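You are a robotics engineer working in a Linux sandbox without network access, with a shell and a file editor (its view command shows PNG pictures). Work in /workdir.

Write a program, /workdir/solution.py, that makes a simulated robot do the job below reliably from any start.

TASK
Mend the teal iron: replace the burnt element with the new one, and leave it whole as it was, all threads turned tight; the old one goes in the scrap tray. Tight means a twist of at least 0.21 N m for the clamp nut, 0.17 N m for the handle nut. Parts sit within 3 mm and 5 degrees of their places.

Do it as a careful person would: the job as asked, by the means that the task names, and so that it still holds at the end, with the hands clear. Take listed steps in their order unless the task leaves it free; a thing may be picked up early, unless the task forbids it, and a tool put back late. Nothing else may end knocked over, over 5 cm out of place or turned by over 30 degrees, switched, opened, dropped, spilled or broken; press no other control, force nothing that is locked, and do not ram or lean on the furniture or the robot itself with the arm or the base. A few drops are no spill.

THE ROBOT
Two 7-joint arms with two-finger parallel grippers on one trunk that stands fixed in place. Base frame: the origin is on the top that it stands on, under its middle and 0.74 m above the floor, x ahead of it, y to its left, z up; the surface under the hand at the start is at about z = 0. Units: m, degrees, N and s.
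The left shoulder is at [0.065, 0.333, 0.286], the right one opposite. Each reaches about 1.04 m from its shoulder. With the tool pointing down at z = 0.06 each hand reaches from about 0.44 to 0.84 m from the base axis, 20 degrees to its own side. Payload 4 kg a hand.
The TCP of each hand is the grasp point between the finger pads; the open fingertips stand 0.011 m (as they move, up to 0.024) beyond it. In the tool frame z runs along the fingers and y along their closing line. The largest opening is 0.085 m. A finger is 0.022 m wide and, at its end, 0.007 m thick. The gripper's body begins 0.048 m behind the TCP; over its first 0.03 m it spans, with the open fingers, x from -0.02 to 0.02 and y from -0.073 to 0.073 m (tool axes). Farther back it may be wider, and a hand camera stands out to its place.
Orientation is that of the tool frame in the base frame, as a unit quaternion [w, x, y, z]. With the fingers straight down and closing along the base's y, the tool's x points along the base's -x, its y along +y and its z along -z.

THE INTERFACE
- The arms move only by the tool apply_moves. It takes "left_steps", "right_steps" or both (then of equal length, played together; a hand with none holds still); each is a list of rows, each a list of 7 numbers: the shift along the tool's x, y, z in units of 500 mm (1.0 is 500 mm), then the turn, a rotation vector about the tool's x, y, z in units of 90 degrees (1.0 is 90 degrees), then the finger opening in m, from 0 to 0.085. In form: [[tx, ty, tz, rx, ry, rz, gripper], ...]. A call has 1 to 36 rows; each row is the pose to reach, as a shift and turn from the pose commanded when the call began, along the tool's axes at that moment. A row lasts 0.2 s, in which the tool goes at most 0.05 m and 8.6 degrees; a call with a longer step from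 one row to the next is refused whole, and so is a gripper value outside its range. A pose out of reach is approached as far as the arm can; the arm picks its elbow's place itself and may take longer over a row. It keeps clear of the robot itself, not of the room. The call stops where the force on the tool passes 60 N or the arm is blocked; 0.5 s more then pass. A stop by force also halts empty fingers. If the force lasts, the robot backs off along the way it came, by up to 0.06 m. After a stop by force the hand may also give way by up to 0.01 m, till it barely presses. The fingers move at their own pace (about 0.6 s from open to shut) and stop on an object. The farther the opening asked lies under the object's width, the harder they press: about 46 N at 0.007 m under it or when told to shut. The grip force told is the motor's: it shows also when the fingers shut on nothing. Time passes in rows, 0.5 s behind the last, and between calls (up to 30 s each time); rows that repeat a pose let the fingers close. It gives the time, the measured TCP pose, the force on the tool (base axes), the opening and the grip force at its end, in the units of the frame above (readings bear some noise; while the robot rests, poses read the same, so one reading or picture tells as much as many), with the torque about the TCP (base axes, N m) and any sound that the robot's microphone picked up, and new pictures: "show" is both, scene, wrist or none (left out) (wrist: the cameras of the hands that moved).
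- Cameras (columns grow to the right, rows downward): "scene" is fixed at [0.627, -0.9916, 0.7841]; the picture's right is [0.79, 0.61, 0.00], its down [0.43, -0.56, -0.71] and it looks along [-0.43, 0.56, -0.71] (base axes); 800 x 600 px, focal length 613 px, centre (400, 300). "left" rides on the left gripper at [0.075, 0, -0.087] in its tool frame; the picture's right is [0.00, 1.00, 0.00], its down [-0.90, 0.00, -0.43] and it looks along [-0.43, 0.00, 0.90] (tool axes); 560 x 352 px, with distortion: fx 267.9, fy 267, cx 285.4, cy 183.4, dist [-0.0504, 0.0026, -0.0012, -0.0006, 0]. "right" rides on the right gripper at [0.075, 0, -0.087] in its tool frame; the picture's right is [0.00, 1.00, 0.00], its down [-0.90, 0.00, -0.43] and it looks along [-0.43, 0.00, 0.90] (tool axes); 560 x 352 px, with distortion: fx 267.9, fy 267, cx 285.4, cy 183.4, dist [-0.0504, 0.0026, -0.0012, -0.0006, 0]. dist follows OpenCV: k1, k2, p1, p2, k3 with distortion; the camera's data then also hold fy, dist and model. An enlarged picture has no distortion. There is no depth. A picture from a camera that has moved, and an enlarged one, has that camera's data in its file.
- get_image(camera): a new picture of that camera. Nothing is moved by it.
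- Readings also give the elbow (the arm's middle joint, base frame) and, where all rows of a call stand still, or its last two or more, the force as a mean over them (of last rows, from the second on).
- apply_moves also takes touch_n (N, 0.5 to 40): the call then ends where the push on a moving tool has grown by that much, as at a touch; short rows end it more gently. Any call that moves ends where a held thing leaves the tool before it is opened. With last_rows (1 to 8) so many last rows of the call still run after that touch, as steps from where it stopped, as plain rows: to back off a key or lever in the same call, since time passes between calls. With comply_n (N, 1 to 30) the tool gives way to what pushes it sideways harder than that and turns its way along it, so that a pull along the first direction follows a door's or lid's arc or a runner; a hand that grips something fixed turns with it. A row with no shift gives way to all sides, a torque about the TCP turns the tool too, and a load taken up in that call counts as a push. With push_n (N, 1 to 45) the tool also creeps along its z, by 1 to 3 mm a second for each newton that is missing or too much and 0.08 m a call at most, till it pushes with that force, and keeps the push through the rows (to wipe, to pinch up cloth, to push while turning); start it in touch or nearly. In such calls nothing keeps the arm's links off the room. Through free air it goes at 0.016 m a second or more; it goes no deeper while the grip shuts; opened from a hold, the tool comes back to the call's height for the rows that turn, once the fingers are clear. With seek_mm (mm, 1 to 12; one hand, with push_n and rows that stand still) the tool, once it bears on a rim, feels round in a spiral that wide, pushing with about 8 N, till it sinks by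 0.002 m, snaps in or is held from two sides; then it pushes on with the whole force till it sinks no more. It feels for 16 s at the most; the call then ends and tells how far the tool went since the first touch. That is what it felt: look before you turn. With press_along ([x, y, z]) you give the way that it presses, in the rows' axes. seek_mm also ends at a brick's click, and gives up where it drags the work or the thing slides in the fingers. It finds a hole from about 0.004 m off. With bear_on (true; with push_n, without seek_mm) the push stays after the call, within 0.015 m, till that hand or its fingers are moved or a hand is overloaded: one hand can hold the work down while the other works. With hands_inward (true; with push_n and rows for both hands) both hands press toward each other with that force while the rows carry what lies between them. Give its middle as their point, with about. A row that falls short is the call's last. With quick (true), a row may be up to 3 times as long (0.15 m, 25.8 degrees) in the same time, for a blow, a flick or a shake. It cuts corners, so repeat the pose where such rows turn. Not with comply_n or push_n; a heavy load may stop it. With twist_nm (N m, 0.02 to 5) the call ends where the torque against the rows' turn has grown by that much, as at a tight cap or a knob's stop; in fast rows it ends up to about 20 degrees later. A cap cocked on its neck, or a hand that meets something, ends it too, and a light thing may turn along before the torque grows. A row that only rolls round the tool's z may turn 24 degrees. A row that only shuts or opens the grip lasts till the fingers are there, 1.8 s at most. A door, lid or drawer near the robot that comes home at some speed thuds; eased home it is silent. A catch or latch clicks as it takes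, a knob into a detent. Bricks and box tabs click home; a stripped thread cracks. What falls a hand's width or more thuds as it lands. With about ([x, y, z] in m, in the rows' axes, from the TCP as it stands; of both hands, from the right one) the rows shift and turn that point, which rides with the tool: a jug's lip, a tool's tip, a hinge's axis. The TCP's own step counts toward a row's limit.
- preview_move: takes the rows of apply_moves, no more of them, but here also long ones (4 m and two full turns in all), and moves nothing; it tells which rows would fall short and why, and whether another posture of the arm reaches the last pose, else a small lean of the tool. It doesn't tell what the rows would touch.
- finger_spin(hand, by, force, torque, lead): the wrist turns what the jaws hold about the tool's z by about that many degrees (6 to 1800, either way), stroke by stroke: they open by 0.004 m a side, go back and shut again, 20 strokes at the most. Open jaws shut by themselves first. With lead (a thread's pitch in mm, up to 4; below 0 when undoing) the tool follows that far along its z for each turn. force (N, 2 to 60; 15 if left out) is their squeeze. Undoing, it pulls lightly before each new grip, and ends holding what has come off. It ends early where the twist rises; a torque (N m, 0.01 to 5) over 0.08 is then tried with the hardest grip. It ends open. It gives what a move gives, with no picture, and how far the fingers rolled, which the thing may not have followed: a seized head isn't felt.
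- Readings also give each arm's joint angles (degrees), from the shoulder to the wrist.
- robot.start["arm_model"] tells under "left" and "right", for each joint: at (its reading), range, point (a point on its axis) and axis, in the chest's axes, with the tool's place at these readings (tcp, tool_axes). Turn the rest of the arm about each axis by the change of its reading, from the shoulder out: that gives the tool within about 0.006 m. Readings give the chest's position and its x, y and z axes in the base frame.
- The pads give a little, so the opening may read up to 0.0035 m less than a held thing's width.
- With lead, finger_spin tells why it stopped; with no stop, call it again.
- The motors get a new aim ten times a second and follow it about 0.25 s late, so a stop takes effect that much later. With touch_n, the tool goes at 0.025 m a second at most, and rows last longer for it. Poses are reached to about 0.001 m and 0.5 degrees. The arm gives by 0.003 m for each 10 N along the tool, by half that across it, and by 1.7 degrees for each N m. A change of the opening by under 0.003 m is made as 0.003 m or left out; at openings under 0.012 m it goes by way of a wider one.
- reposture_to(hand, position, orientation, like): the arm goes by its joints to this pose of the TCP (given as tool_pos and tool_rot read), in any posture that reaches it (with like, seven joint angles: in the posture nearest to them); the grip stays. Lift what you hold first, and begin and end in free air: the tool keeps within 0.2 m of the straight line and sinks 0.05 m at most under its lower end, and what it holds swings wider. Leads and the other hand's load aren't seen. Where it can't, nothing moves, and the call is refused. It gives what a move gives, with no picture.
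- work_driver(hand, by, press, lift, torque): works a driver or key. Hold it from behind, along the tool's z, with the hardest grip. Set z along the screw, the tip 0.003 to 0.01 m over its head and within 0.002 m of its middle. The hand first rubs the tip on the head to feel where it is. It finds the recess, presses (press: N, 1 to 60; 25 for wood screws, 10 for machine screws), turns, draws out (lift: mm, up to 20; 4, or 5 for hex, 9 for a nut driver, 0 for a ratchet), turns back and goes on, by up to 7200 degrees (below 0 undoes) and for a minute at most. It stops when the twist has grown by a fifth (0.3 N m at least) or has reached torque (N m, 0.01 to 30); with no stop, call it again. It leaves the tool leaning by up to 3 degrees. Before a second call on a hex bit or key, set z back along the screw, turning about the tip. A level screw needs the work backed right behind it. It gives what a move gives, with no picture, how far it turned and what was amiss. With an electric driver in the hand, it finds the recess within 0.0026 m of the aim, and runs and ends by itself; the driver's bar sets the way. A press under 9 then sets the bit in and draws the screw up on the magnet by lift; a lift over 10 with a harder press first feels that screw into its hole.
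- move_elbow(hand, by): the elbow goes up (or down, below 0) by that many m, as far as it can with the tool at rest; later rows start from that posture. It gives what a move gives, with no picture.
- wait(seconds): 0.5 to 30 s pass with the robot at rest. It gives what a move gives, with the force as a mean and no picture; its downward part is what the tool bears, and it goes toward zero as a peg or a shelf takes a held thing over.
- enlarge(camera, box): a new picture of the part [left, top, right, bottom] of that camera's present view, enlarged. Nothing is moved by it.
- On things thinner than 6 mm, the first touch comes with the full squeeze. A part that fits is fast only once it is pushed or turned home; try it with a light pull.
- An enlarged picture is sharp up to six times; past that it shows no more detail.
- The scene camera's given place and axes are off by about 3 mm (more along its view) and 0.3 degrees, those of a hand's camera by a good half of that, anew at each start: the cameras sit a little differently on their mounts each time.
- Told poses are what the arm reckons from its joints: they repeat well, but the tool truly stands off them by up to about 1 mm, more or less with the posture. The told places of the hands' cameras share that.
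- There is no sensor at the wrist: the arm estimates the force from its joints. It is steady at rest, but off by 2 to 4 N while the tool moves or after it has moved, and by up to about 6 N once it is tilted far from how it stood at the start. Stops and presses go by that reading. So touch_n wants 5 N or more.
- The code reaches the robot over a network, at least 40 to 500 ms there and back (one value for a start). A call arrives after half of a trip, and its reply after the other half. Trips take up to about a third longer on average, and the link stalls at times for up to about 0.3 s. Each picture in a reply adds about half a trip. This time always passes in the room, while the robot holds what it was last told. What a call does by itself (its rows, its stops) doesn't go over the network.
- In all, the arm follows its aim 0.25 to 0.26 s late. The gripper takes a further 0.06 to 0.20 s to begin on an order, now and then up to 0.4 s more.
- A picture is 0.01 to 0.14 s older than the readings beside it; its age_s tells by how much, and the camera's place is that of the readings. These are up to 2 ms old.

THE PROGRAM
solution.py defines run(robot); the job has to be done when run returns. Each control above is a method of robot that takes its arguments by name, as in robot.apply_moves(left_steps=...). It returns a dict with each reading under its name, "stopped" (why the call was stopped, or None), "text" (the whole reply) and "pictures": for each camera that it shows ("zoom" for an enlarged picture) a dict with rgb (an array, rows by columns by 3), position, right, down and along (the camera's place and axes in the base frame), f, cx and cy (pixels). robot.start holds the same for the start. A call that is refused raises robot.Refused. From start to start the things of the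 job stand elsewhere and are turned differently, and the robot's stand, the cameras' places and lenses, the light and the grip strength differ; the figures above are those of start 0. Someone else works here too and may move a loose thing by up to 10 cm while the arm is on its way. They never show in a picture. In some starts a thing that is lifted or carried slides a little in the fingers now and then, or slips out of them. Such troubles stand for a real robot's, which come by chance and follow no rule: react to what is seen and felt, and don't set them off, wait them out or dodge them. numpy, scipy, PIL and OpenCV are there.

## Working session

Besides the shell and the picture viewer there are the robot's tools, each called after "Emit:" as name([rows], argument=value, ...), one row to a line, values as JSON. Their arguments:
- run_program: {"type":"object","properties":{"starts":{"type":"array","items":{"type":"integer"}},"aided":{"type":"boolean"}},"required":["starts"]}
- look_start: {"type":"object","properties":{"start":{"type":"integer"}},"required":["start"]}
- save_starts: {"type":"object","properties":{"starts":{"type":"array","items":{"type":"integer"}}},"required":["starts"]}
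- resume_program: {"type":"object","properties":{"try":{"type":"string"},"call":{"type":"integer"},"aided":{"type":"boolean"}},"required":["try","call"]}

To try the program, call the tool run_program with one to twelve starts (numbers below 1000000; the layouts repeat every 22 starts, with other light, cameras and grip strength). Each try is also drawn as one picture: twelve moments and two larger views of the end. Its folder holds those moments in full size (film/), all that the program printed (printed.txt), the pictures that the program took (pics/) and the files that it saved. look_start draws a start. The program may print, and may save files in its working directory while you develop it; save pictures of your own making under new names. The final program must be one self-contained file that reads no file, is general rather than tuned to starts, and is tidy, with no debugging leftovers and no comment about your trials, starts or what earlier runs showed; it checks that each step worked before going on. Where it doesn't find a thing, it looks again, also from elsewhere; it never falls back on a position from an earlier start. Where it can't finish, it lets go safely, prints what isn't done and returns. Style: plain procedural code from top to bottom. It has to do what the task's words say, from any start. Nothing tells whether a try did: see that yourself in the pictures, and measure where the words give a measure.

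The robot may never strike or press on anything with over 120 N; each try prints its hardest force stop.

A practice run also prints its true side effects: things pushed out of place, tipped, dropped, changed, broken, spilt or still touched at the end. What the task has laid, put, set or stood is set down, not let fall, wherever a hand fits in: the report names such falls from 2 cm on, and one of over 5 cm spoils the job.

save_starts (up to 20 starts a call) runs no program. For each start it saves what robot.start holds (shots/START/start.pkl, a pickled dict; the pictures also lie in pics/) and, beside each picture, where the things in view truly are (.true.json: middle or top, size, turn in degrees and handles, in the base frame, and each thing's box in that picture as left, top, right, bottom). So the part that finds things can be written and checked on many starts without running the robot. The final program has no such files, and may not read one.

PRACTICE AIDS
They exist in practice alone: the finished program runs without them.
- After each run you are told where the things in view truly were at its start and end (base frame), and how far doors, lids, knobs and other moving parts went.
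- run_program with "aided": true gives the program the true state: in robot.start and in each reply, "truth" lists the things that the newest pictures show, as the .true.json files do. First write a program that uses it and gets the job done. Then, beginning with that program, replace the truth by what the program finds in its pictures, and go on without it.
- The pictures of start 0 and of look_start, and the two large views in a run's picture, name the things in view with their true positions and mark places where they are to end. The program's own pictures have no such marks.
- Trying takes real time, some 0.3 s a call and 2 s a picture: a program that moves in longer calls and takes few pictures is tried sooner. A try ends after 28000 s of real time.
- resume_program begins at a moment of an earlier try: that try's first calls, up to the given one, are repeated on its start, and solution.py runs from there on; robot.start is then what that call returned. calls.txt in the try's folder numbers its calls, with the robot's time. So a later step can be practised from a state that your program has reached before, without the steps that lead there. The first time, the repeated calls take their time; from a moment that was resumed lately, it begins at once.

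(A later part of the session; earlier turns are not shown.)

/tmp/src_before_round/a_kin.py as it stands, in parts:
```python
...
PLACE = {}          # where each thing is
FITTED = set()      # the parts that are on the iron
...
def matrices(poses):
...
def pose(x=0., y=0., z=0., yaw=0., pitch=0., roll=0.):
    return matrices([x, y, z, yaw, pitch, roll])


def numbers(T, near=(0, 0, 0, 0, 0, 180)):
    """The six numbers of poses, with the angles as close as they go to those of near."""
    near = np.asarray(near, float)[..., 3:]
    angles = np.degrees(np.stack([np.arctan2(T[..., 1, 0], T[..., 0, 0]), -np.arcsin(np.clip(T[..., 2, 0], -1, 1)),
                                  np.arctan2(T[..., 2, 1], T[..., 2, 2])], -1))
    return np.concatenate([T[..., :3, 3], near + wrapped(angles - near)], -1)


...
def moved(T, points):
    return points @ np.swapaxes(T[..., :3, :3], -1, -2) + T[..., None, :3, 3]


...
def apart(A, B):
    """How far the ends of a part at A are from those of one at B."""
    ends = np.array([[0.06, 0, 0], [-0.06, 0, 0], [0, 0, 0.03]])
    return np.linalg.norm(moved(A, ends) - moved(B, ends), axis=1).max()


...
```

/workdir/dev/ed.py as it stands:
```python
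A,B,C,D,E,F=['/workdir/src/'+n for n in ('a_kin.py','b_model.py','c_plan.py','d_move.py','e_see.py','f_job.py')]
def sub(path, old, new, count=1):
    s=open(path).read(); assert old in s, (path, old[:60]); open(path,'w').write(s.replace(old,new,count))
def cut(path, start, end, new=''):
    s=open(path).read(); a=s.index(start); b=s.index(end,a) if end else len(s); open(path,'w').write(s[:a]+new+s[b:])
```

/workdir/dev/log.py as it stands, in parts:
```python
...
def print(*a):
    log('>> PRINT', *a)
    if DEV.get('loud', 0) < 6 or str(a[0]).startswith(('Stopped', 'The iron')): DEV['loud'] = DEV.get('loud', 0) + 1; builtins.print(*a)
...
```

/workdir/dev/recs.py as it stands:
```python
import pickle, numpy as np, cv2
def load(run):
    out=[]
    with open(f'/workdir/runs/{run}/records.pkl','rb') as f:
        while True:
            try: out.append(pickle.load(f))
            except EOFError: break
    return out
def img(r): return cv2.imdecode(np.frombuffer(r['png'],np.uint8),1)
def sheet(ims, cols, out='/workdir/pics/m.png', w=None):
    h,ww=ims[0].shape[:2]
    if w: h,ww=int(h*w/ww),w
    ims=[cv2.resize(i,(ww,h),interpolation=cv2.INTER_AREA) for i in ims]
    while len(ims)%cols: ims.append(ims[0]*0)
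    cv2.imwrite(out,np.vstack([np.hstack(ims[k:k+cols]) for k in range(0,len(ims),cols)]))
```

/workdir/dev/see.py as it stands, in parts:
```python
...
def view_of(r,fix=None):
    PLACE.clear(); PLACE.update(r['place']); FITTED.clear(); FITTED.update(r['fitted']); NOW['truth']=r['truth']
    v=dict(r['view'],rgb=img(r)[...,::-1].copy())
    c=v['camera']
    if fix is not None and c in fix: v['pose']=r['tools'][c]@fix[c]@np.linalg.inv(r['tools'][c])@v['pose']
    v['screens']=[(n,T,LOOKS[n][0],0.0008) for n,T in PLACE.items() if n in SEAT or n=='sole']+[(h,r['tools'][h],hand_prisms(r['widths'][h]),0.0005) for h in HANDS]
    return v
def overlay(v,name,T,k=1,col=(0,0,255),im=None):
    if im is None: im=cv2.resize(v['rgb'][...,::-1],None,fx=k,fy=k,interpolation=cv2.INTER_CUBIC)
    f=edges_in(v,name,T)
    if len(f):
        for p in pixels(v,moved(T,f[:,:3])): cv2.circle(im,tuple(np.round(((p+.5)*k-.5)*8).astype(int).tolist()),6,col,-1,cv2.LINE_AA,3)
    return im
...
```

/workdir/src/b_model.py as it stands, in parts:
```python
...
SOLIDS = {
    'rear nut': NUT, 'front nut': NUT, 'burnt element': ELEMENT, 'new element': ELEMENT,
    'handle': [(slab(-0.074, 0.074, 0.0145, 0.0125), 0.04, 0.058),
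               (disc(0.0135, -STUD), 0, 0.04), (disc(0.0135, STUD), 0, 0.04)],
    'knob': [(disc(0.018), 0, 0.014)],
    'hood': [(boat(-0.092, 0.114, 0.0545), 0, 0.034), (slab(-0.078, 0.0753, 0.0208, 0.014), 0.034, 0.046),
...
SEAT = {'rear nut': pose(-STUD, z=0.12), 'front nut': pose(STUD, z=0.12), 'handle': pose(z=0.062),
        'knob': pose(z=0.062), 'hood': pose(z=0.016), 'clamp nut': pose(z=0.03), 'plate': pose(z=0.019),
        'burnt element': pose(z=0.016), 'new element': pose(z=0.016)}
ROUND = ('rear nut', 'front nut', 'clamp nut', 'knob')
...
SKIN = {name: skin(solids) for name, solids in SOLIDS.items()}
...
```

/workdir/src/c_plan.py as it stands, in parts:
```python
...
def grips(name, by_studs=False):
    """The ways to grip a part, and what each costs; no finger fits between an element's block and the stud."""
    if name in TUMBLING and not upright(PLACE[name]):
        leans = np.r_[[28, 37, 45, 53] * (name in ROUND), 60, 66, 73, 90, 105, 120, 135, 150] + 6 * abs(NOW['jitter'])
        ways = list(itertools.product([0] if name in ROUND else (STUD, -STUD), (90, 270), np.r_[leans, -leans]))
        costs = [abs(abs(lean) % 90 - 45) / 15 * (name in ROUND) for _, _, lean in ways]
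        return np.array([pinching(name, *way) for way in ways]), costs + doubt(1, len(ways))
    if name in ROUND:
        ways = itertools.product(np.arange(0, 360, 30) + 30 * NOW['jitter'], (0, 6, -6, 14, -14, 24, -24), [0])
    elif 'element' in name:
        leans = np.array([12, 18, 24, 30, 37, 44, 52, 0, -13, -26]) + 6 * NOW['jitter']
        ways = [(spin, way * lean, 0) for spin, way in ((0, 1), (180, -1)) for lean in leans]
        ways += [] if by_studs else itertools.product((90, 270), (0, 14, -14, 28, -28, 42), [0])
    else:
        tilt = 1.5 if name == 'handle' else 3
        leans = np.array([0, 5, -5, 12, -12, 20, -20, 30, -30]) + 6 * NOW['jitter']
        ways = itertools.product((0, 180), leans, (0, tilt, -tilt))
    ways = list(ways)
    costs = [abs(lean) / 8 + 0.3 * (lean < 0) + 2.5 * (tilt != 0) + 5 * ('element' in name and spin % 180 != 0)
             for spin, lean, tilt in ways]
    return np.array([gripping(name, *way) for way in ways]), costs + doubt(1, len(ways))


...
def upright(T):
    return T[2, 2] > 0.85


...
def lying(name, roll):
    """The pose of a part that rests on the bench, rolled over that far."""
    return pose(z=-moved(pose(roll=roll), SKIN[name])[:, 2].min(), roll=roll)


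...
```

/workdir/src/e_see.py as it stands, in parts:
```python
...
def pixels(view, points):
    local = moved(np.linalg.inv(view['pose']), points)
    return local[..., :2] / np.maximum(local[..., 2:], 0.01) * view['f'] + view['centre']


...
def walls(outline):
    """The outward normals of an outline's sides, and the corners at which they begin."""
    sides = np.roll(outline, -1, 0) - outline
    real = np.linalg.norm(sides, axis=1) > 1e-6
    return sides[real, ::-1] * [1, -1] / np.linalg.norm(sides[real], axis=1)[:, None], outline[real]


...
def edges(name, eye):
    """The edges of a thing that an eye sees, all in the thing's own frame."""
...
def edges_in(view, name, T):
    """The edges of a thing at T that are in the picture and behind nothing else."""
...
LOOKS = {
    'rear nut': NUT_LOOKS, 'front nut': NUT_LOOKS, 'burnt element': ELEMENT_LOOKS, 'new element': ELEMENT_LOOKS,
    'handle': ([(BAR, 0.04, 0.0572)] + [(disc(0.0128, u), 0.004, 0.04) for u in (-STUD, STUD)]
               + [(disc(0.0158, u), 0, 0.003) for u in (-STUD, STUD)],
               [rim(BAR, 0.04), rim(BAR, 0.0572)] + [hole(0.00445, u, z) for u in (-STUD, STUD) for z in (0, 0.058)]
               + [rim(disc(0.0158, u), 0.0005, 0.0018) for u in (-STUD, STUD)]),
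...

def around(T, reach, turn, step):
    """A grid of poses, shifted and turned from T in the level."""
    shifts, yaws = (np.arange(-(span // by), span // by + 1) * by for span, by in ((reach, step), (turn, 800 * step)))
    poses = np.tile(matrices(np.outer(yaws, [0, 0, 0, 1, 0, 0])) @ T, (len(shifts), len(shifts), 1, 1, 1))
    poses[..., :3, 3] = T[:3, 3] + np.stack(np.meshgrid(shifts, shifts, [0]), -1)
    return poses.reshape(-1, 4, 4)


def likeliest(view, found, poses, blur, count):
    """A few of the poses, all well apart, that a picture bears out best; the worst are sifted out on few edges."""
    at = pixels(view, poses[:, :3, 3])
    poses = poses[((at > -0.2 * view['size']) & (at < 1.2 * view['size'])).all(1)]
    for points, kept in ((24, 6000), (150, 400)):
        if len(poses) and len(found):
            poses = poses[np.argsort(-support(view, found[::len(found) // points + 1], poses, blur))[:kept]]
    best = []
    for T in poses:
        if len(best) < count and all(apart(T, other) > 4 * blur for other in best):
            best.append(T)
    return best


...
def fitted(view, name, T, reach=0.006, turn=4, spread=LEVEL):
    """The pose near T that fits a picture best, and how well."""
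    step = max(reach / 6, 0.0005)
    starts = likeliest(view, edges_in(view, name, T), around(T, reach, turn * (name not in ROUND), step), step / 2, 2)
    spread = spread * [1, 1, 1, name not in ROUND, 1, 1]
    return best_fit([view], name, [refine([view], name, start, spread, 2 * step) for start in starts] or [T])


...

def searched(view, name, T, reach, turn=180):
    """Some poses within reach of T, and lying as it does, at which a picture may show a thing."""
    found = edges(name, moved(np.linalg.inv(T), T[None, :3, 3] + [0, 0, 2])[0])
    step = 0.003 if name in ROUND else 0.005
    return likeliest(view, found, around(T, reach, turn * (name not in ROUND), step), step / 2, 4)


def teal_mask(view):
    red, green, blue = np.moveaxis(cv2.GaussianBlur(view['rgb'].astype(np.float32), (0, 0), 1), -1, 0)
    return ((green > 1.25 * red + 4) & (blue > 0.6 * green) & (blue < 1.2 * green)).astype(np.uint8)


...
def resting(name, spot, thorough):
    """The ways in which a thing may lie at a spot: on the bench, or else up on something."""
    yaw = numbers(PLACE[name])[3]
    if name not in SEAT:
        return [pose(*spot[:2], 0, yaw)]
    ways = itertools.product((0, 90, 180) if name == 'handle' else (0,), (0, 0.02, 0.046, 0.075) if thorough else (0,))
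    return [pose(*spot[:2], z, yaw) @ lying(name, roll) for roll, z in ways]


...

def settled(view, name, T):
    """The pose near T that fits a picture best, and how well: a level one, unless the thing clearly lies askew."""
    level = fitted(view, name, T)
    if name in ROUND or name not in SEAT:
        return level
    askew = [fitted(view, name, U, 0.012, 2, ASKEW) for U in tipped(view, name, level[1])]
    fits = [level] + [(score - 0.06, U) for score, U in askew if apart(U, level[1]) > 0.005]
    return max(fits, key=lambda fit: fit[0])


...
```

View /workdir/pics/m.png

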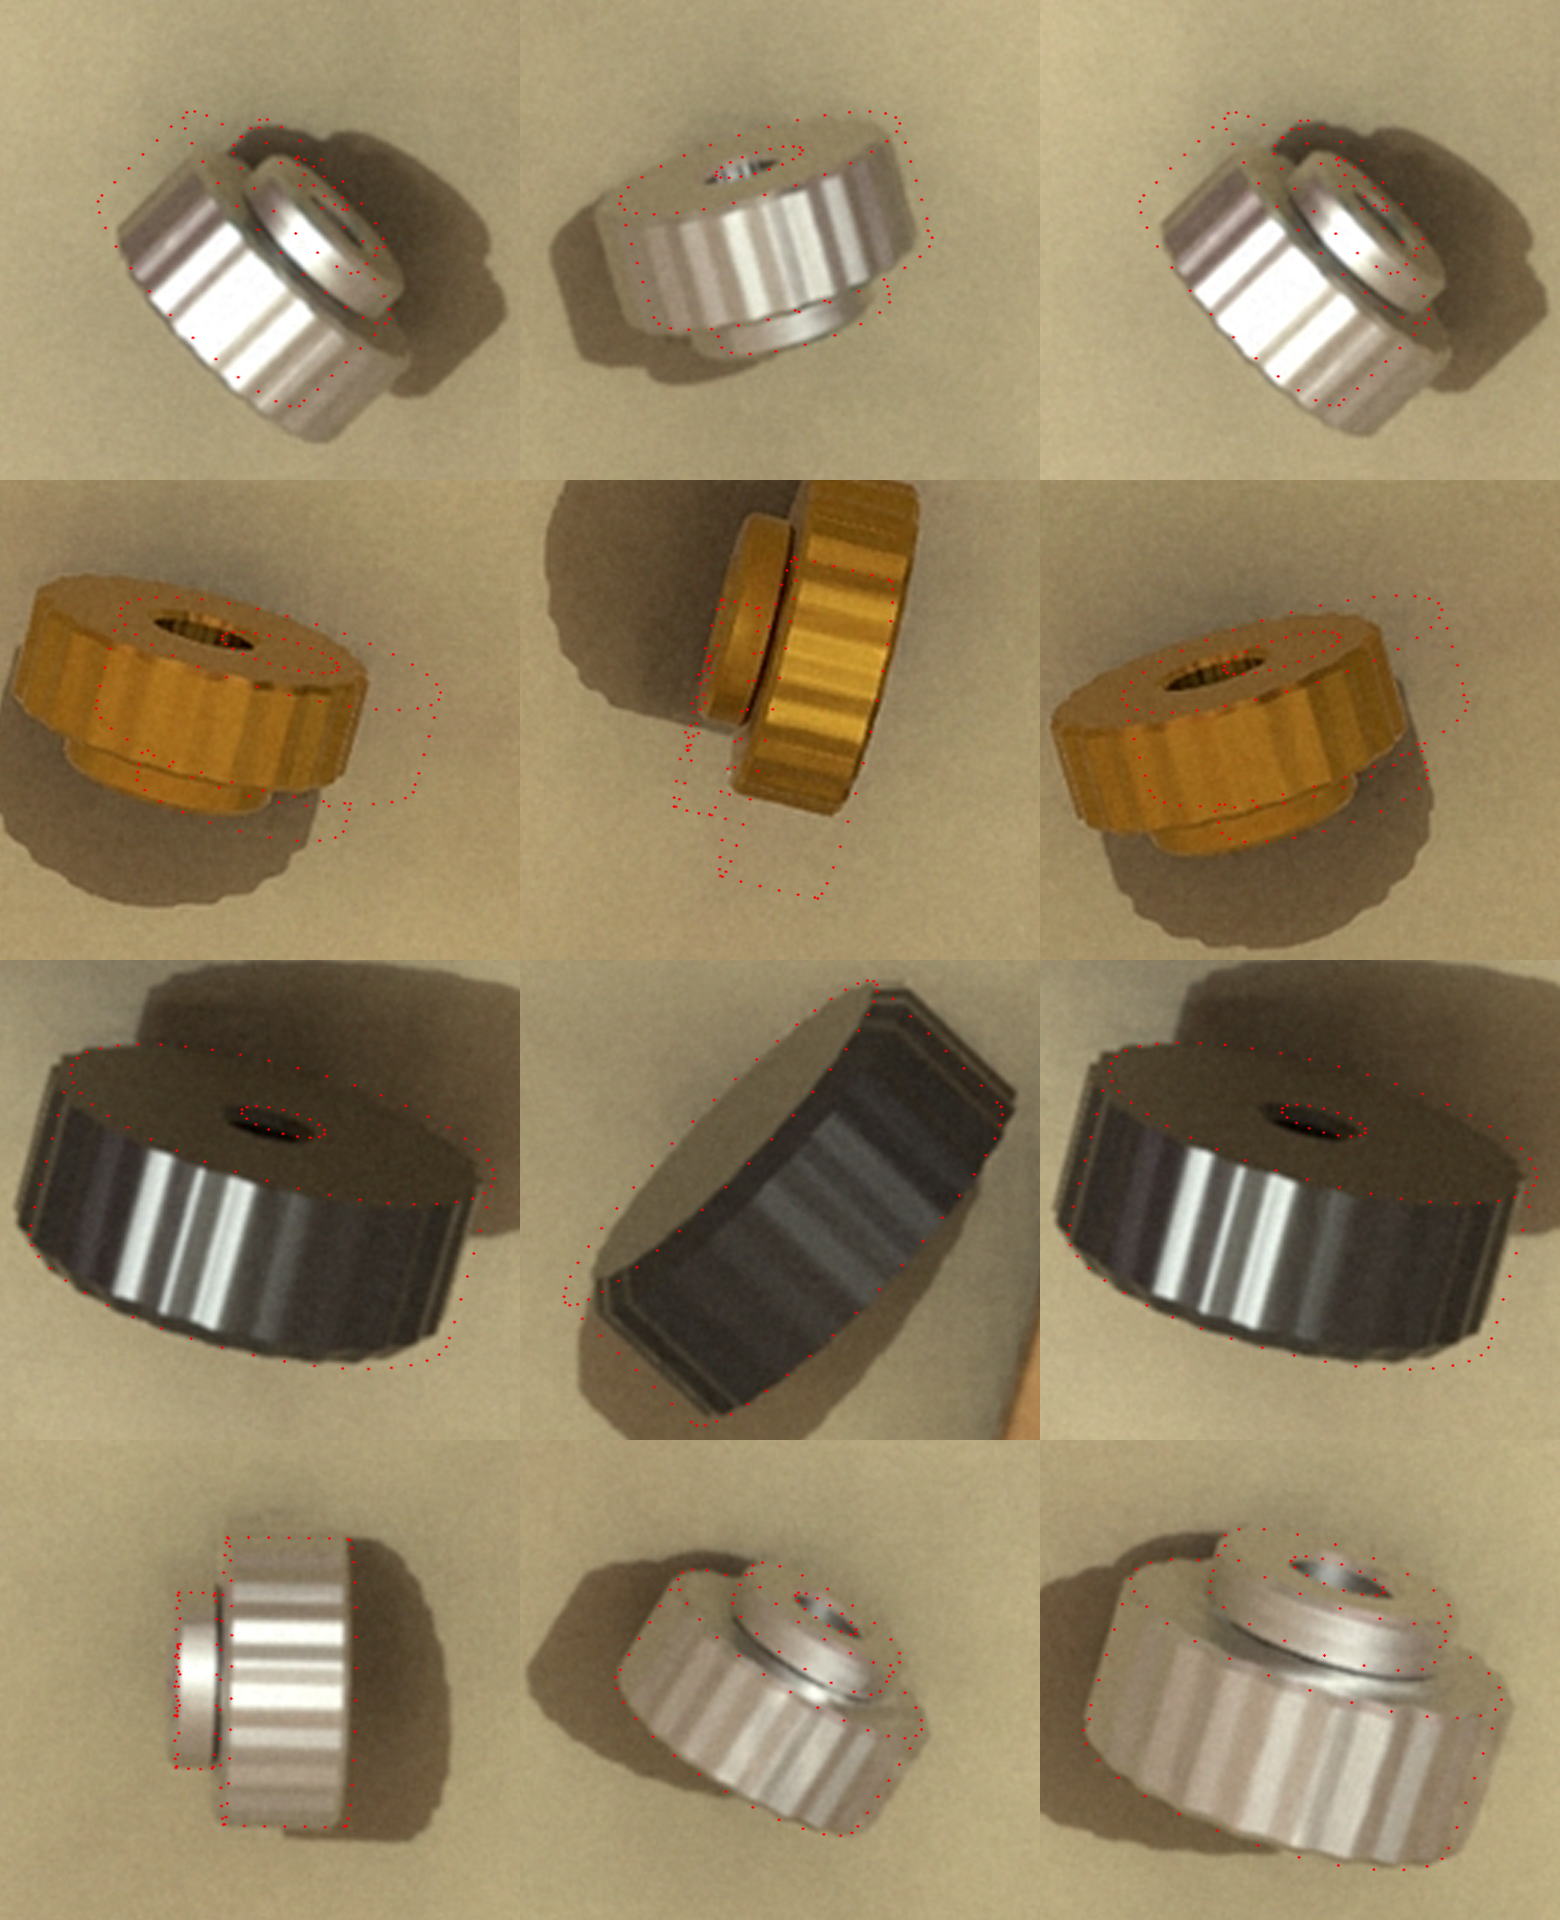

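```bash
cd /workdir && cat > /tmp/e3.py <<'E'
exec(open('/workdir/dev/ed.py').read())
cut(E,'def around(','def likeliest(','''def on_end(name, T):
    """Whether a part is round and stands on one end, so that it looks the same however it is turned."""
    return name in ROUND and abs(T[2, 2]) > 0.85


def around(name, T, reach, turn, step):
    """A grid of a thing's poses, shifted and turned from T in the level."""
    spans = (reach, step), (0 if on_end(name, T) else turn, step * (4000 if name in ROUND else 800))
    shifts, yaws = (np.arange(-(span // by), span // by + 1) * by for span, by in spans)
    poses = np.tile(matrices(np.outer(yaws, [0, 0, 0, 1, 0, 0])) @ T, (len(shifts), len(shifts), 1, 1, 1))
    poses[..., :3, 3] = T[:3, 3] + np.stack(np.meshgrid(shifts, shifts, [0]), -1)
    return poses.reshape(-1, 4, 4)


''')
sub(E,"""    starts = likeliest(view, edges_in(view, name, T), around(T, reach, turn * (name not in ROUND), step), step / 2, 2)
    spread = spread * [1, 1, 1, name not in ROUND, 1, 1]
""","""    starts = likeliest(view, edges_in(view, name, T), around(name, T, reach, turn, step), step / 2, 2)
    spread = spread * [1, 1, 1, 0 if on_end(name, T) else 4 if name in ROUND else 1, 1, 1]
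""")
sub(E,"around(T, reach, turn * (name not in ROUND), step), step / 2, 4)","around(name, T, reach, turn, step), step / 2, 4)")
sub(E,'''def settled(view, name, T):''','''def rolled_over(name, T):
    """The ways in which a round part may lie where it seems to lie at T: upright, upside down or on its side."""
    half, points = pose(z=SOLIDS[name][0][2] / 2), moved(T, SKIN[name])
    for yaw, roll in [(0, 0), (0, 180)] + [(yaw, 90) for yaw in range(0, 360, 30)]:
        U = pose(z=points[:, 2].min(), yaw=yaw + numbers(T)[3]) @ lying(name, roll)
        yield pose(*(T @ half - U @ half)[:2, 3]) @ U


def settled(view, name, T):''')
E
python /tmp/e3.py; cat > /tmp/v2.py <<'E'
exec(open('/workdir/dev/see.py').read())
ims=[]
R=[r for r in load('043_start58') if r['kind']=='gallery' and r['view']['f']>400]
R2=load('042_start58')
for r in R+[R2[i] for i in (80,83,87,89,96,98)]:
    v=view_of(r); name=r['name']; T=PLACE[name]
    if r['kind']!='gallery': T=pose(0.394,-0.114,0.0125,-2)@pose(roll=90)@pose(z=-0.007)
    t=time.time(); fits=[fitted(v,name,U,0.009,16) for U in rolled_over(name,pose(0.003,-0.002)@T)]
    print(name,f'{time.time()-t:.1f}s',np.array([f[0] for f in fits]),numbers(max(fits,key=lambda f:f[0])[1])[3:]-numbers(T)[3:])
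    T=max(fits,key=lambda f:f[0])[1]
    im=overlay(v,name,T,2); c=(pixels(v,moved(T,np.array([[0,0,0.007]])))[0]*2).astype(int)
    ims.append(im[max(c[1]-170,0):c[1]+170,c[0]-190:c[0]+190])
sheet(ims,5)
E
python /tmp/v2.py
```

```text
rear nut 2.7s [0.21 0.29 0.49 0.15 0.16 0.22 0.2  0.21 0.4  0.19 0.3  0.34 0.31 0.21] [1.17 0.   0.  ]
rear nut 2.8s [0.21 0.28 0.44 0.12 0.2  0.28 0.21 0.1  0.26 0.13 0.24 0.22 0.19 0.15] [0.11 0.   0.  ]
rear nut 2.6s [0.19 0.27 0.49 0.16 0.14 0.24 0.22 0.21 0.39 0.21 0.29 0.36 0.23 0.2 ] [2.37 0.   0.  ]
clamp nut 2.8s [0.22 0.22 0.53 0.25 0.11 0.14 0.1  0.18 0.22 0.17 0.13 0.17 0.05 0.24] [0.5 0.  0. ]
clamp nut 2.9s [0.19 0.19 0.49 0.17 0.17 0.15 0.15 0.15 0.54 0.23 0.08 0.18 0.08 0.13] [-179.69    0.      0.  ]
clamp nut 2.9s [0.22 0.25 0.55 0.22 0.1  0.23 0.09 0.18 0.31 0.19 0.15 0.22 0.14 0.23] [0.41 0.   0.  ]
knob 2.6s [0.3  0.3  0.52 0.21 0.21 0.23 0.14 0.15 0.51 0.18 0.21 0.2  0.13 0.1 ] [1.17 0.   0.  ]
knob 2.6s [0.29 0.25 0.62 0.33 0.07 0.17 0.21 0.2  0.51 0.27 0.09 0.25 0.23 0.19] [1.3 0.  0. ]
knob 2.5s [0.33 0.29 0.56 0.18 0.22 0.3  0.1  0.12 0.51 0.24 0.2  0.21 0.13 0.12] [0.79 0.   0.  ]
rear nut 2.8s [0.34 0.36 0.49 0.4  0.2  0.27 0.25 0.14 0.53 0.24 0.22 0.34 0.25 0.12] [-175.22    0.      0.  ]
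rear nut 2.8s [0.13 0.2  0.41 0.14 0.19 0.19 0.14 0.19 0.35 0.21 0.18 0.16 0.16 0.15] [-1.22  0.    0.  ]
rear nut 2.6s [0.27 0.28 0.52 0.25 0.13 0.22 0.2  0.19 0.28 0.22 0.25 0.26 0.19 0.12] [0.96 0.   0.  ]
rear nut 2.8s [0.2  0.24 0.59 0.2  0.12 0.15 0.18 0.12 0.28 0.12 0.12 0.28 0.21 0.23] [0.89 0.   0.  ]
rear nut 3.0s [0.21 0.18 0.36 0.13 0.18 0.21 0.08 0.18 0.27 0.25 0.2  0.22 0.14 0.13] [-0.43  0.    0.  ]
rear nut 3.0s [0.27 0.25 0.38 0.15 0.17 0.19 0.16 0.24 0.34 0.2  0.17 0.26 0.11 0.12] [-0.54  0.    0.  ]
```

View /workdir/pics/m.png

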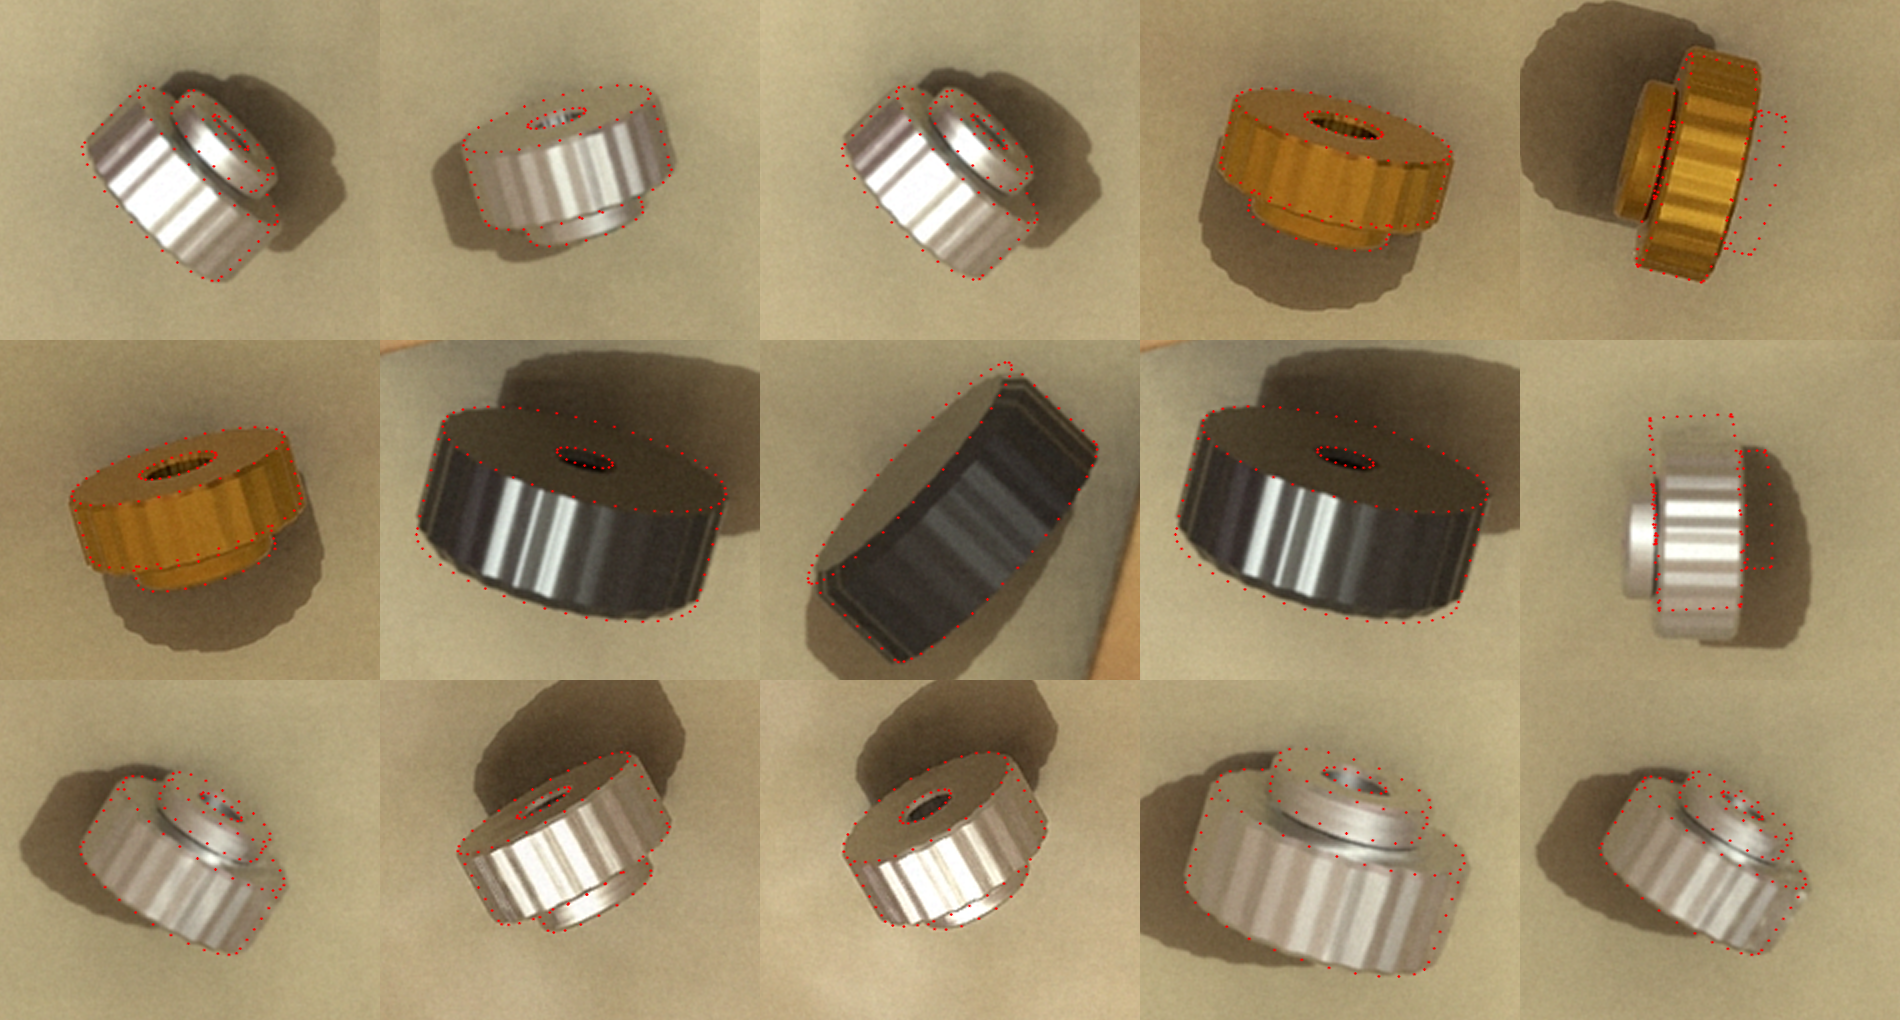

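```bash
cd /workdir && cat > /tmp/e4.py <<'E'
exec(open('/workdir/dev/ed.py').read())
cut(E,'def searched(','def teal_mask(','''def landed(name, poses):
    """The poses of a round part, raised onto whatever stands under them; none is left where another round part is."""
    heights, free = np.zeros(len(poses)), np.ones(len(poses), bool)
    for other in set(PLACE) & {*SEAT, 'sole', 'jig'} - {name}:
        local = moved(np.linalg.inv(PLACE[other]), poses[:, :3, 3])[:, :2]
        if other in ROUND:
            free &= np.linalg.norm((poses - PLACE[other])[:, :2, 3], axis=1) > 0.018
        elif upright(PLACE[other]):
            for outline, _, top in LOOKS[other][0]:
                normals, starts = walls(outline[::4])
                under = (local @ normals.T < (normals * starts).sum(1)).all(1)
                heights[under] = np.maximum(heights[under], PLACE[other][2, 3] + top)
    poses[:, 2, 3] += heights
    return poses[free]


def searched(view, name, T, reach, turn=180):
    """Some poses within reach of T, and lying as it does, at which a picture may show a thing."""
    found = edges(name, moved(np.linalg.inv(T), T[None, :3, 3] + [0, 0, 2])[0])
    step = 0.003 if name in ROUND else 0.005
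    poses = around(name, T, reach, turn, step)
    return likeliest(view, found, landed(name, poses) if name in ROUND else poses, step / 2, 4)


''')
sub(E,"""    ways = itertools.product((0, 90, 180) if name == 'handle' else (0,), (0, 0.02, 0.046, 0.075) if thorough else (0,))
    return [pose(*spot[:2], z, yaw) @ lying(name, roll) for roll, z in ways]
""","""    rolls = (0, 90, 180) if name == 'handle' else (0, 90) if name in ROUND else (0,)
    heights = (0, 0.02, 0.046, 0.075) if thorough and name not in ROUND else (0,)
    return [pose(*spot[:2], z, yaw) @ lying(name, roll) for roll in rolls for z in heights]
""")
E
python /tmp/e4.py; cat > /tmp/v3.py <<'E'
exec(open('/workdir/dev/see.py').read())
ims=[]
R=[r for r in load('043_start58') if r['kind']=='gallery' and r['view']['f']<400]
R2=[r for r in load('042_start58')[79:] if r['view']['f']<400 and r['kind']=='locate']
for r in R+R2:
    v=view_of(r); name=r['name']; true=(PLACE[name]@pose(z=0.007))[:3,3] if r['kind']=='gallery' else np.array([0.394,-0.114,0.0125])
    spot=true*[1,1,0]+[0.03,-0.02,0]
    t=time.time(); rough=[T for way in resting(name,spot,False) for T in searched(v,name,way,0.16)]
    fits=sorted([fitted(v,name,T) for T in rough],key=lambda f:-f[0])
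    print(name,f'{time.time()-t:.1f}s',' '.join(f"{s:.2f}{'U' if upright(T) else 's'}{np.linalg.norm((T@pose(z=0.007))[:3,3]-true)*1000:.0f}" for s,T in fits))
    im=cv2.resize(v['rgb'][...,::-1],None,fx=1,fy=1).copy()
    for k,(s,T) in enumerate(fits[:4]):
        p=pixels(v,T[None,:3,3])[0].astype(int); cv2.circle(im,tuple(p.tolist()),14,(0,0,255),1); cv2.putText(im,str(k),tuple((p+10).tolist()),0,0.5,(0,0,255),1)
    ims.append(im)
sheet(ims[::2],3)
E
python /tmp/v3.py
```

```text
rear nut 5.1s 0.51s49 0.48U80 0.48U80 0.47s57 0.44U179 0.43U9 0.35s12 0.07s64
rear nut 4.9s 0.54U172 0.51U75 0.49U6 0.27U174 0.20s205 0.13s203 0.11s205 0.05s204
rear nut 4.4s 0.47U81 0.46U127 0.43U179 0.39U9 0.38s11 0.37s12 0.00s187 0.00s188
clamp nut 4.4s 0.77s209 0.61s86 0.52U11 0.50U11 0.50U11 0.49s91 0.49s186 0.39U83
clamp nut 4.1s 0.77s218 0.75s219 0.70s218 0.62s223 0.49U14 0.43U13 0.40U80 0.35U128
clamp nut 3.8s 0.52s97 0.51s97 0.49U10 0.49U10 0.49U10 0.41s102 0.40s101 0.36U80
knob 4.3s 0.68U11 0.68U11 0.66s98 0.66s98 0.66s113 0.65s127 0.44U142 0.00U149
knob 4.6s 0.49U13 0.49U13 0.45U135 0.44U135 0.00s193 0.00s212 0.00s200 0.00s198
knob 4.4s 0.66s112 0.66s112 0.66s97 0.65s130 0.64U11 0.64U11 0.46U142 0.40U148
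rear nut 4.7s 0.64s205 0.62s202 0.49U6 0.15U181 0.15U175 0.00U187 0.00s174 0.00s184
rear nut 4.3s 0.50s221 0.40U9 0.40U9 0.34s171 0.31s170 0.30s172 0.00U201 0.00U195
rear nut 4.4s 0.61s190 0.58s174 0.54s199 0.42U11 0.36U7 0.34U113 0.27U88 0.21s163
rear nut 3.9s 0.46U12 0.03s185 0.02s167 0.02s164 0.01s188 0.00U153 0.00U153 0.00U156
rear nut 4.2s 0.66s188 0.65s193 0.65s191 0.45U7 0.45U7 0.41U6 0.37U135 0.00s169
rear nut 4.4s 0.52s168 0.45U6 0.45U6 0.38s169 0.38s169 0.35U133 0.31s162 0.26U84
rear nut 4.5s 0.59s174 0.59s174 0.56s174 0.56s174 0.39U10 0.32U112 0.00U161 0.00U160
rear nut 4.5s 0.60s175 0.59s176 0.45s189 0.44U12 0.43s204 0.32U163 0.00U161 0.00U163
```

View /workdir/pics/m.png

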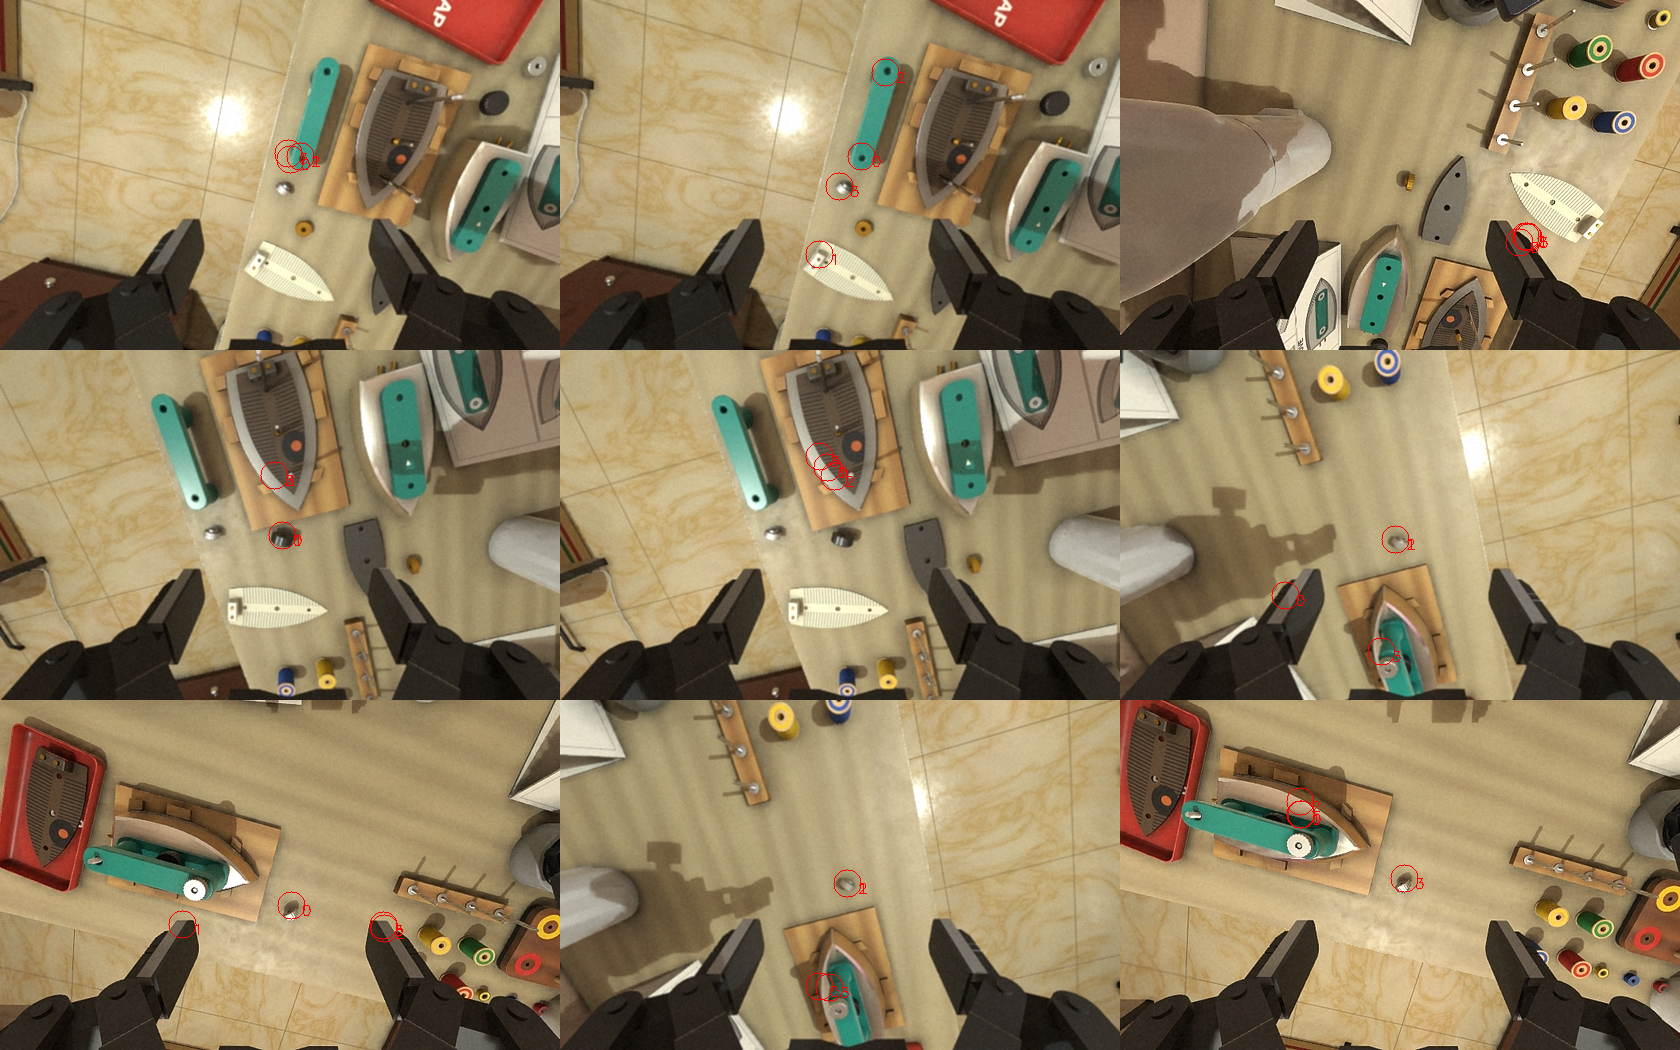

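```bash
cd /workdir && cat > /tmp/e5.py <<'E'
exec(open('/workdir/dev/ed.py').read())
cut(E,"    step = 0.003 if name in ROUND else 0.005\n","def teal_mask(",'''    if name in ROUND:
        return likeliest(view, found, landed(name, around(name, T, reach, 0, 0.003)), 0.0015, 10, 0.015)
    return likeliest(view, found, around(name, T, reach, turn, 0.005), 0.0025, 4)


''')
sub(E,"def likeliest(view, found, poses, blur, count):","def likeliest(view, found, poses, blur, count, gap=0.):")
sub(E,"all(apart(T, other) > 4 * blur for other in best)","all(apart(T, other) > max(4 * blur, gap) for other in best)")
sub(E,"rolls = (0, 90, 180) if name == 'handle' else (0, 90) if name in ROUND else (0,)","rolls = (0, 90, 180) if name == 'handle' else (0,)")
E
python /tmp/e5.py; sed -i 's|{np.linalg.norm((T@pose(z=0.007))\[:3,3\]-true)\*1000:.0f}"|{np.linalg.norm((T@pose(z=0.007))[:3,3]-true)*1000:.0f}z{T[2,3]*1000:.0f}v{len(edges_in(v,name,T))}"|' /tmp/v3.py; python /tmp/v3.py
```

```text
rear nut 1.7s 0.54U160z3v33 0.48U80z57v73 0.44U179z57v73 0.43U9z0v73 0.37U128z21v74 0.36U144z21v74 0.34U187z19v73 0.15U76z0v50 0.00U50z0v0 -0.03U193z0v11
rear nut 1.7s 0.54U172z57v73 0.51U75z57v73 0.49U6z0v73 0.40U132z21v73 0.34U119z3v57 0.30U151z8v67 0.27U174z19v60 0.25U149z21v73 0.25U208z0v7 0.21U83z0v8
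rear nut 1.7s 0.47U81z57v73 0.46U127z21v74 0.43U179z57v72 0.39U9z0v73 0.32U186z19v73 0.31U143z21v74 0.16U186z16v53 0.15U76z0v50 0.00U50z0v0 -0.03U192z0v11
clamp nut 2.0s 0.50U11z0v83 0.39U83z11v81 0.29U130z46v84 0.27U155z8v84 0.26U238z46v84 0.26U184z46v84 0.25U105z11v83 0.24U99z28v83 0.20U157z0v84 0.14U90z11v83
clamp nut 1.7s 0.49U14z0v83 0.40U80z11v83 0.35U128z46v84 0.27U180z0v60 0.26U185z8v83 0.26U181z46v84 0.25U70z11v83 0.25U150z8v83 0.24U97z11v84 0.01U237z46v5
clamp nut 1.6s 0.49U10z0v83 0.36U80z11v82 0.29U129z46v83 0.29U155z8v83 0.28U247z46v84 0.26U76z11v81 0.23U244z46v84 0.23U170z8v83 0.21U105z11v82 0.21U196z8v83
knob 1.5s 0.68U11z0v78 0.49U194z46v64 0.44U142z19v56 0.42U12z0v78 0.39U147z57v67 0.38U226z19v37 0.36U155z8v62 0.34U111z11v74 0.32U137z0v56 0.00U149z0v0
knob 1.5s 0.50U133z57v77 0.49U13z0v77 0.44U135z19v44 0.41U184z46v78 0.40U162z0v68 0.35U120z3v61 0.35U109z11v69 0.31U146z57v74 0.29U40z8v78 0.20U226z19v24
knob 2.3s 0.64U11z0v78 0.50U194z46v62 0.46U142z19v56 0.40U148z0v12 0.39U139z19v56 0.39U147z57v67 0.38U226z19v40 0.33U156z8v65 0.31U133z11v68 0.31U137z0v59
rear nut 1.8s 0.49U6z0v73 0.37U133z62v59 0.34U98z0v74 0.29U264z8v69 0.23U110z44v69 0.19U110z8v73 0.18U135z0v74 0.15U175z44v6 0.00U187z8v0 0.00U158z0v0
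rear nut 1.8s 0.40U9z0v74 0.33U117z0v73 0.27U84z8v73 0.25U108z44v74 0.24U187z62v8 0.23U108z8v74 0.17U201z44v5 0.00U201z62v0 0.00U252z8v0 0.00U179z0v0
rear nut 1.8s 0.47U142z62v44 0.42U11z0v73 0.36U7z0v73 0.34U113z44v68 0.32U143z8v66 0.27U88z8v72 0.21U113z8v63 0.16U190z8v45 0.00U174z62v0 0.00U184z0v0
rear nut 1.7s 0.46U12z0v73 0.25U143z8v73 0.24U7z0v73 0.24U92z16v56 0.24U117z44v57 0.24U93z8v73 0.00U153z44v0 0.00U153z18v0 0.00U155z62v0 0.00U161z8v0
rear nut 2.1s 0.45U7z0v73 0.37U135z62v66 0.25U214z62v63 0.17U88z18v58 0.17U109z44v65 0.16U111z8v74 0.16U68z8v73 0.12U147z18v46 0.07U127z8v64 0.00U179z8v0
rear nut 2.5s 0.45U6z0v73 0.37U254z8v15 0.35U133z0v73 0.29U108z44v73 0.26U84z8v73 0.24U107z8v74 0.21U110z8v73 0.19U57z8v74 0.14U199z62v6 0.04U165z0v18
rear nut 1.7s 0.42U140z62v55 0.39U10z0v73 0.32U256z8v31 0.32U112z44v73 0.29U11z0v73 0.23U230z44v72 0.22U99z18v49 0.21U90z8v72 0.00U161z62v0 0.00U160z44v0
rear nut 1.6s 0.44U12z0v73 0.42U139z62v64 0.35U7z0v73 0.27U89z8v72 0.27U114z44v70 0.22U186z8v34 0.21U117z8v71 0.20U113z8v60 0.00U161z62v0 0.00U163z44v0
```

```bash
cd /workdir && cat > /tmp/e6.py <<'E'
exec(open('/workdir/dev/ed.py').read())
sub(E,'''    level = fitted(view, name, T)
    if name in ROUND or name not in SEAT:
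        return level
''','''    if name in ROUND:
        return max((fitted(view, name, U, 0.009, 16) for U in rolled_over(name, T)), key=lambda fit: fit[0])
    level = fitted(view, name, T)
    if name not in SEAT:
        return level
''')
E
python /tmp/e6.py; cat > /tmp/v4.py <<'E'
exec(open('/workdir/dev/see.py').read())
ims=[]; out=[]
rng=np.random.default_rng(1)
for run in ('042_start55','042_start60','041_start52','042_start62'):
  R=[r for r in load(run) if r['kind']=='sighted' and r['name'] not in ROUND]
  for r in [R[i] for i in rng.permutation(len(R))[:9]]:
    v=view_of(r); name=['rear nut','clamp nut','knob'][len(out)%3]
    if name in FITTED or np.linalg.norm((PLACE[name]-PLACE[r['name']])[:2,3])<0.15: name='clamp nut' if 'hood' in FITTED else name
    if name in FITTED and name!='clamp nut': continue
    spot=PLACE[r['name']][:3,3]*[1,1,0]
    keep=PLACE[name]
    c=[T for T in searched(v,name,pose(*spot),0.08) if np.linalg.norm((T-keep)[:2,3])>0.03 or name in FITTED][:2]
    for T in c:
        s,U=settled(v,name,T); out.append((s,name,len(edges_in(v,name,U)),U[2,2].round(),U[2,3].round(3)))
        ims.append((s,overlay(v,name,U,1)))
ims.sort(key=lambda x:-x[0]); out.sort(reverse=True); print([(round(o[0],2),)+tuple(map(str,o[1:])) for o in out[:24]],len(out)); print(np.percentile([o[0] for o in out],[25,50,75]))
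sheet([i for _,i in ims[:12]],3)
E
python /tmp/v4.py
```

```text
[(np.float64(0.67), 'knob', '53', '0.0', '0.037'), (np.float64(0.61), 'rear nut', '88', '0.0', '0.049'), (np.float64(0.61), 'rear nut', '88', '0.0', '0.049'), (np.float64(0.59), 'rear nut', '103', '0.0', '0.049'), (np.float64(0.57), 'clamp nut', '84', '1.0', '0.057'), (np.float64(0.56), 'clamp nut', '121', '0.0', '0.051'), (np.float64(0.51), 'clamp nut', '83', '1.0', '0.057'), (np.float64(0.51), 'clamp nut', '83', '1.0', '0.057'), (np.float64(0.51), 'clamp nut', '83', '1.0', '0.057'), (np.float64(0.5), 'clamp nut', '83', '1.0', '0.057'), (np.float64(0.49), 'knob', '63', '0.0', '0.037'), (np.float64(0.47), 'clamp nut', '77', '1.0', '0.057'), (np.float64(0.46), 'clamp nut', '75', '1.0', '0.057'), (np.float64(0.46), 'clamp nut', '77', '1.0', '0.057'), (np.float64(0.46), 'clamp nut', '78', '1.0', '0.057'), (np.float64(0.45), 'clamp nut', '76', '1.0', '0.119'), (np.float64(0.44), 'clamp nut', '80', '1.0', '0.119'), (np.float64(0.42), 'clamp nut', '67', '1.0', '0.057'), (np.float64(0.42), 'rear nut', '88', '0.0', '0.02'), (np.float64(0.41), 'rear nut', '98', '0.0', '0.012'), (np.float64(0.41), 'clamp nut', '77', '1.0', '0.119'), (np.float64(0.4), 'knob', '97', '0.0', '0.029'), (np.float64(0.4), 'knob', '74', '-1.0', '0.06'), (np.float64(0.38), 'rear nut', '69', '1.0', '0.119')] 72
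[0.23 0.29 0.42]
```

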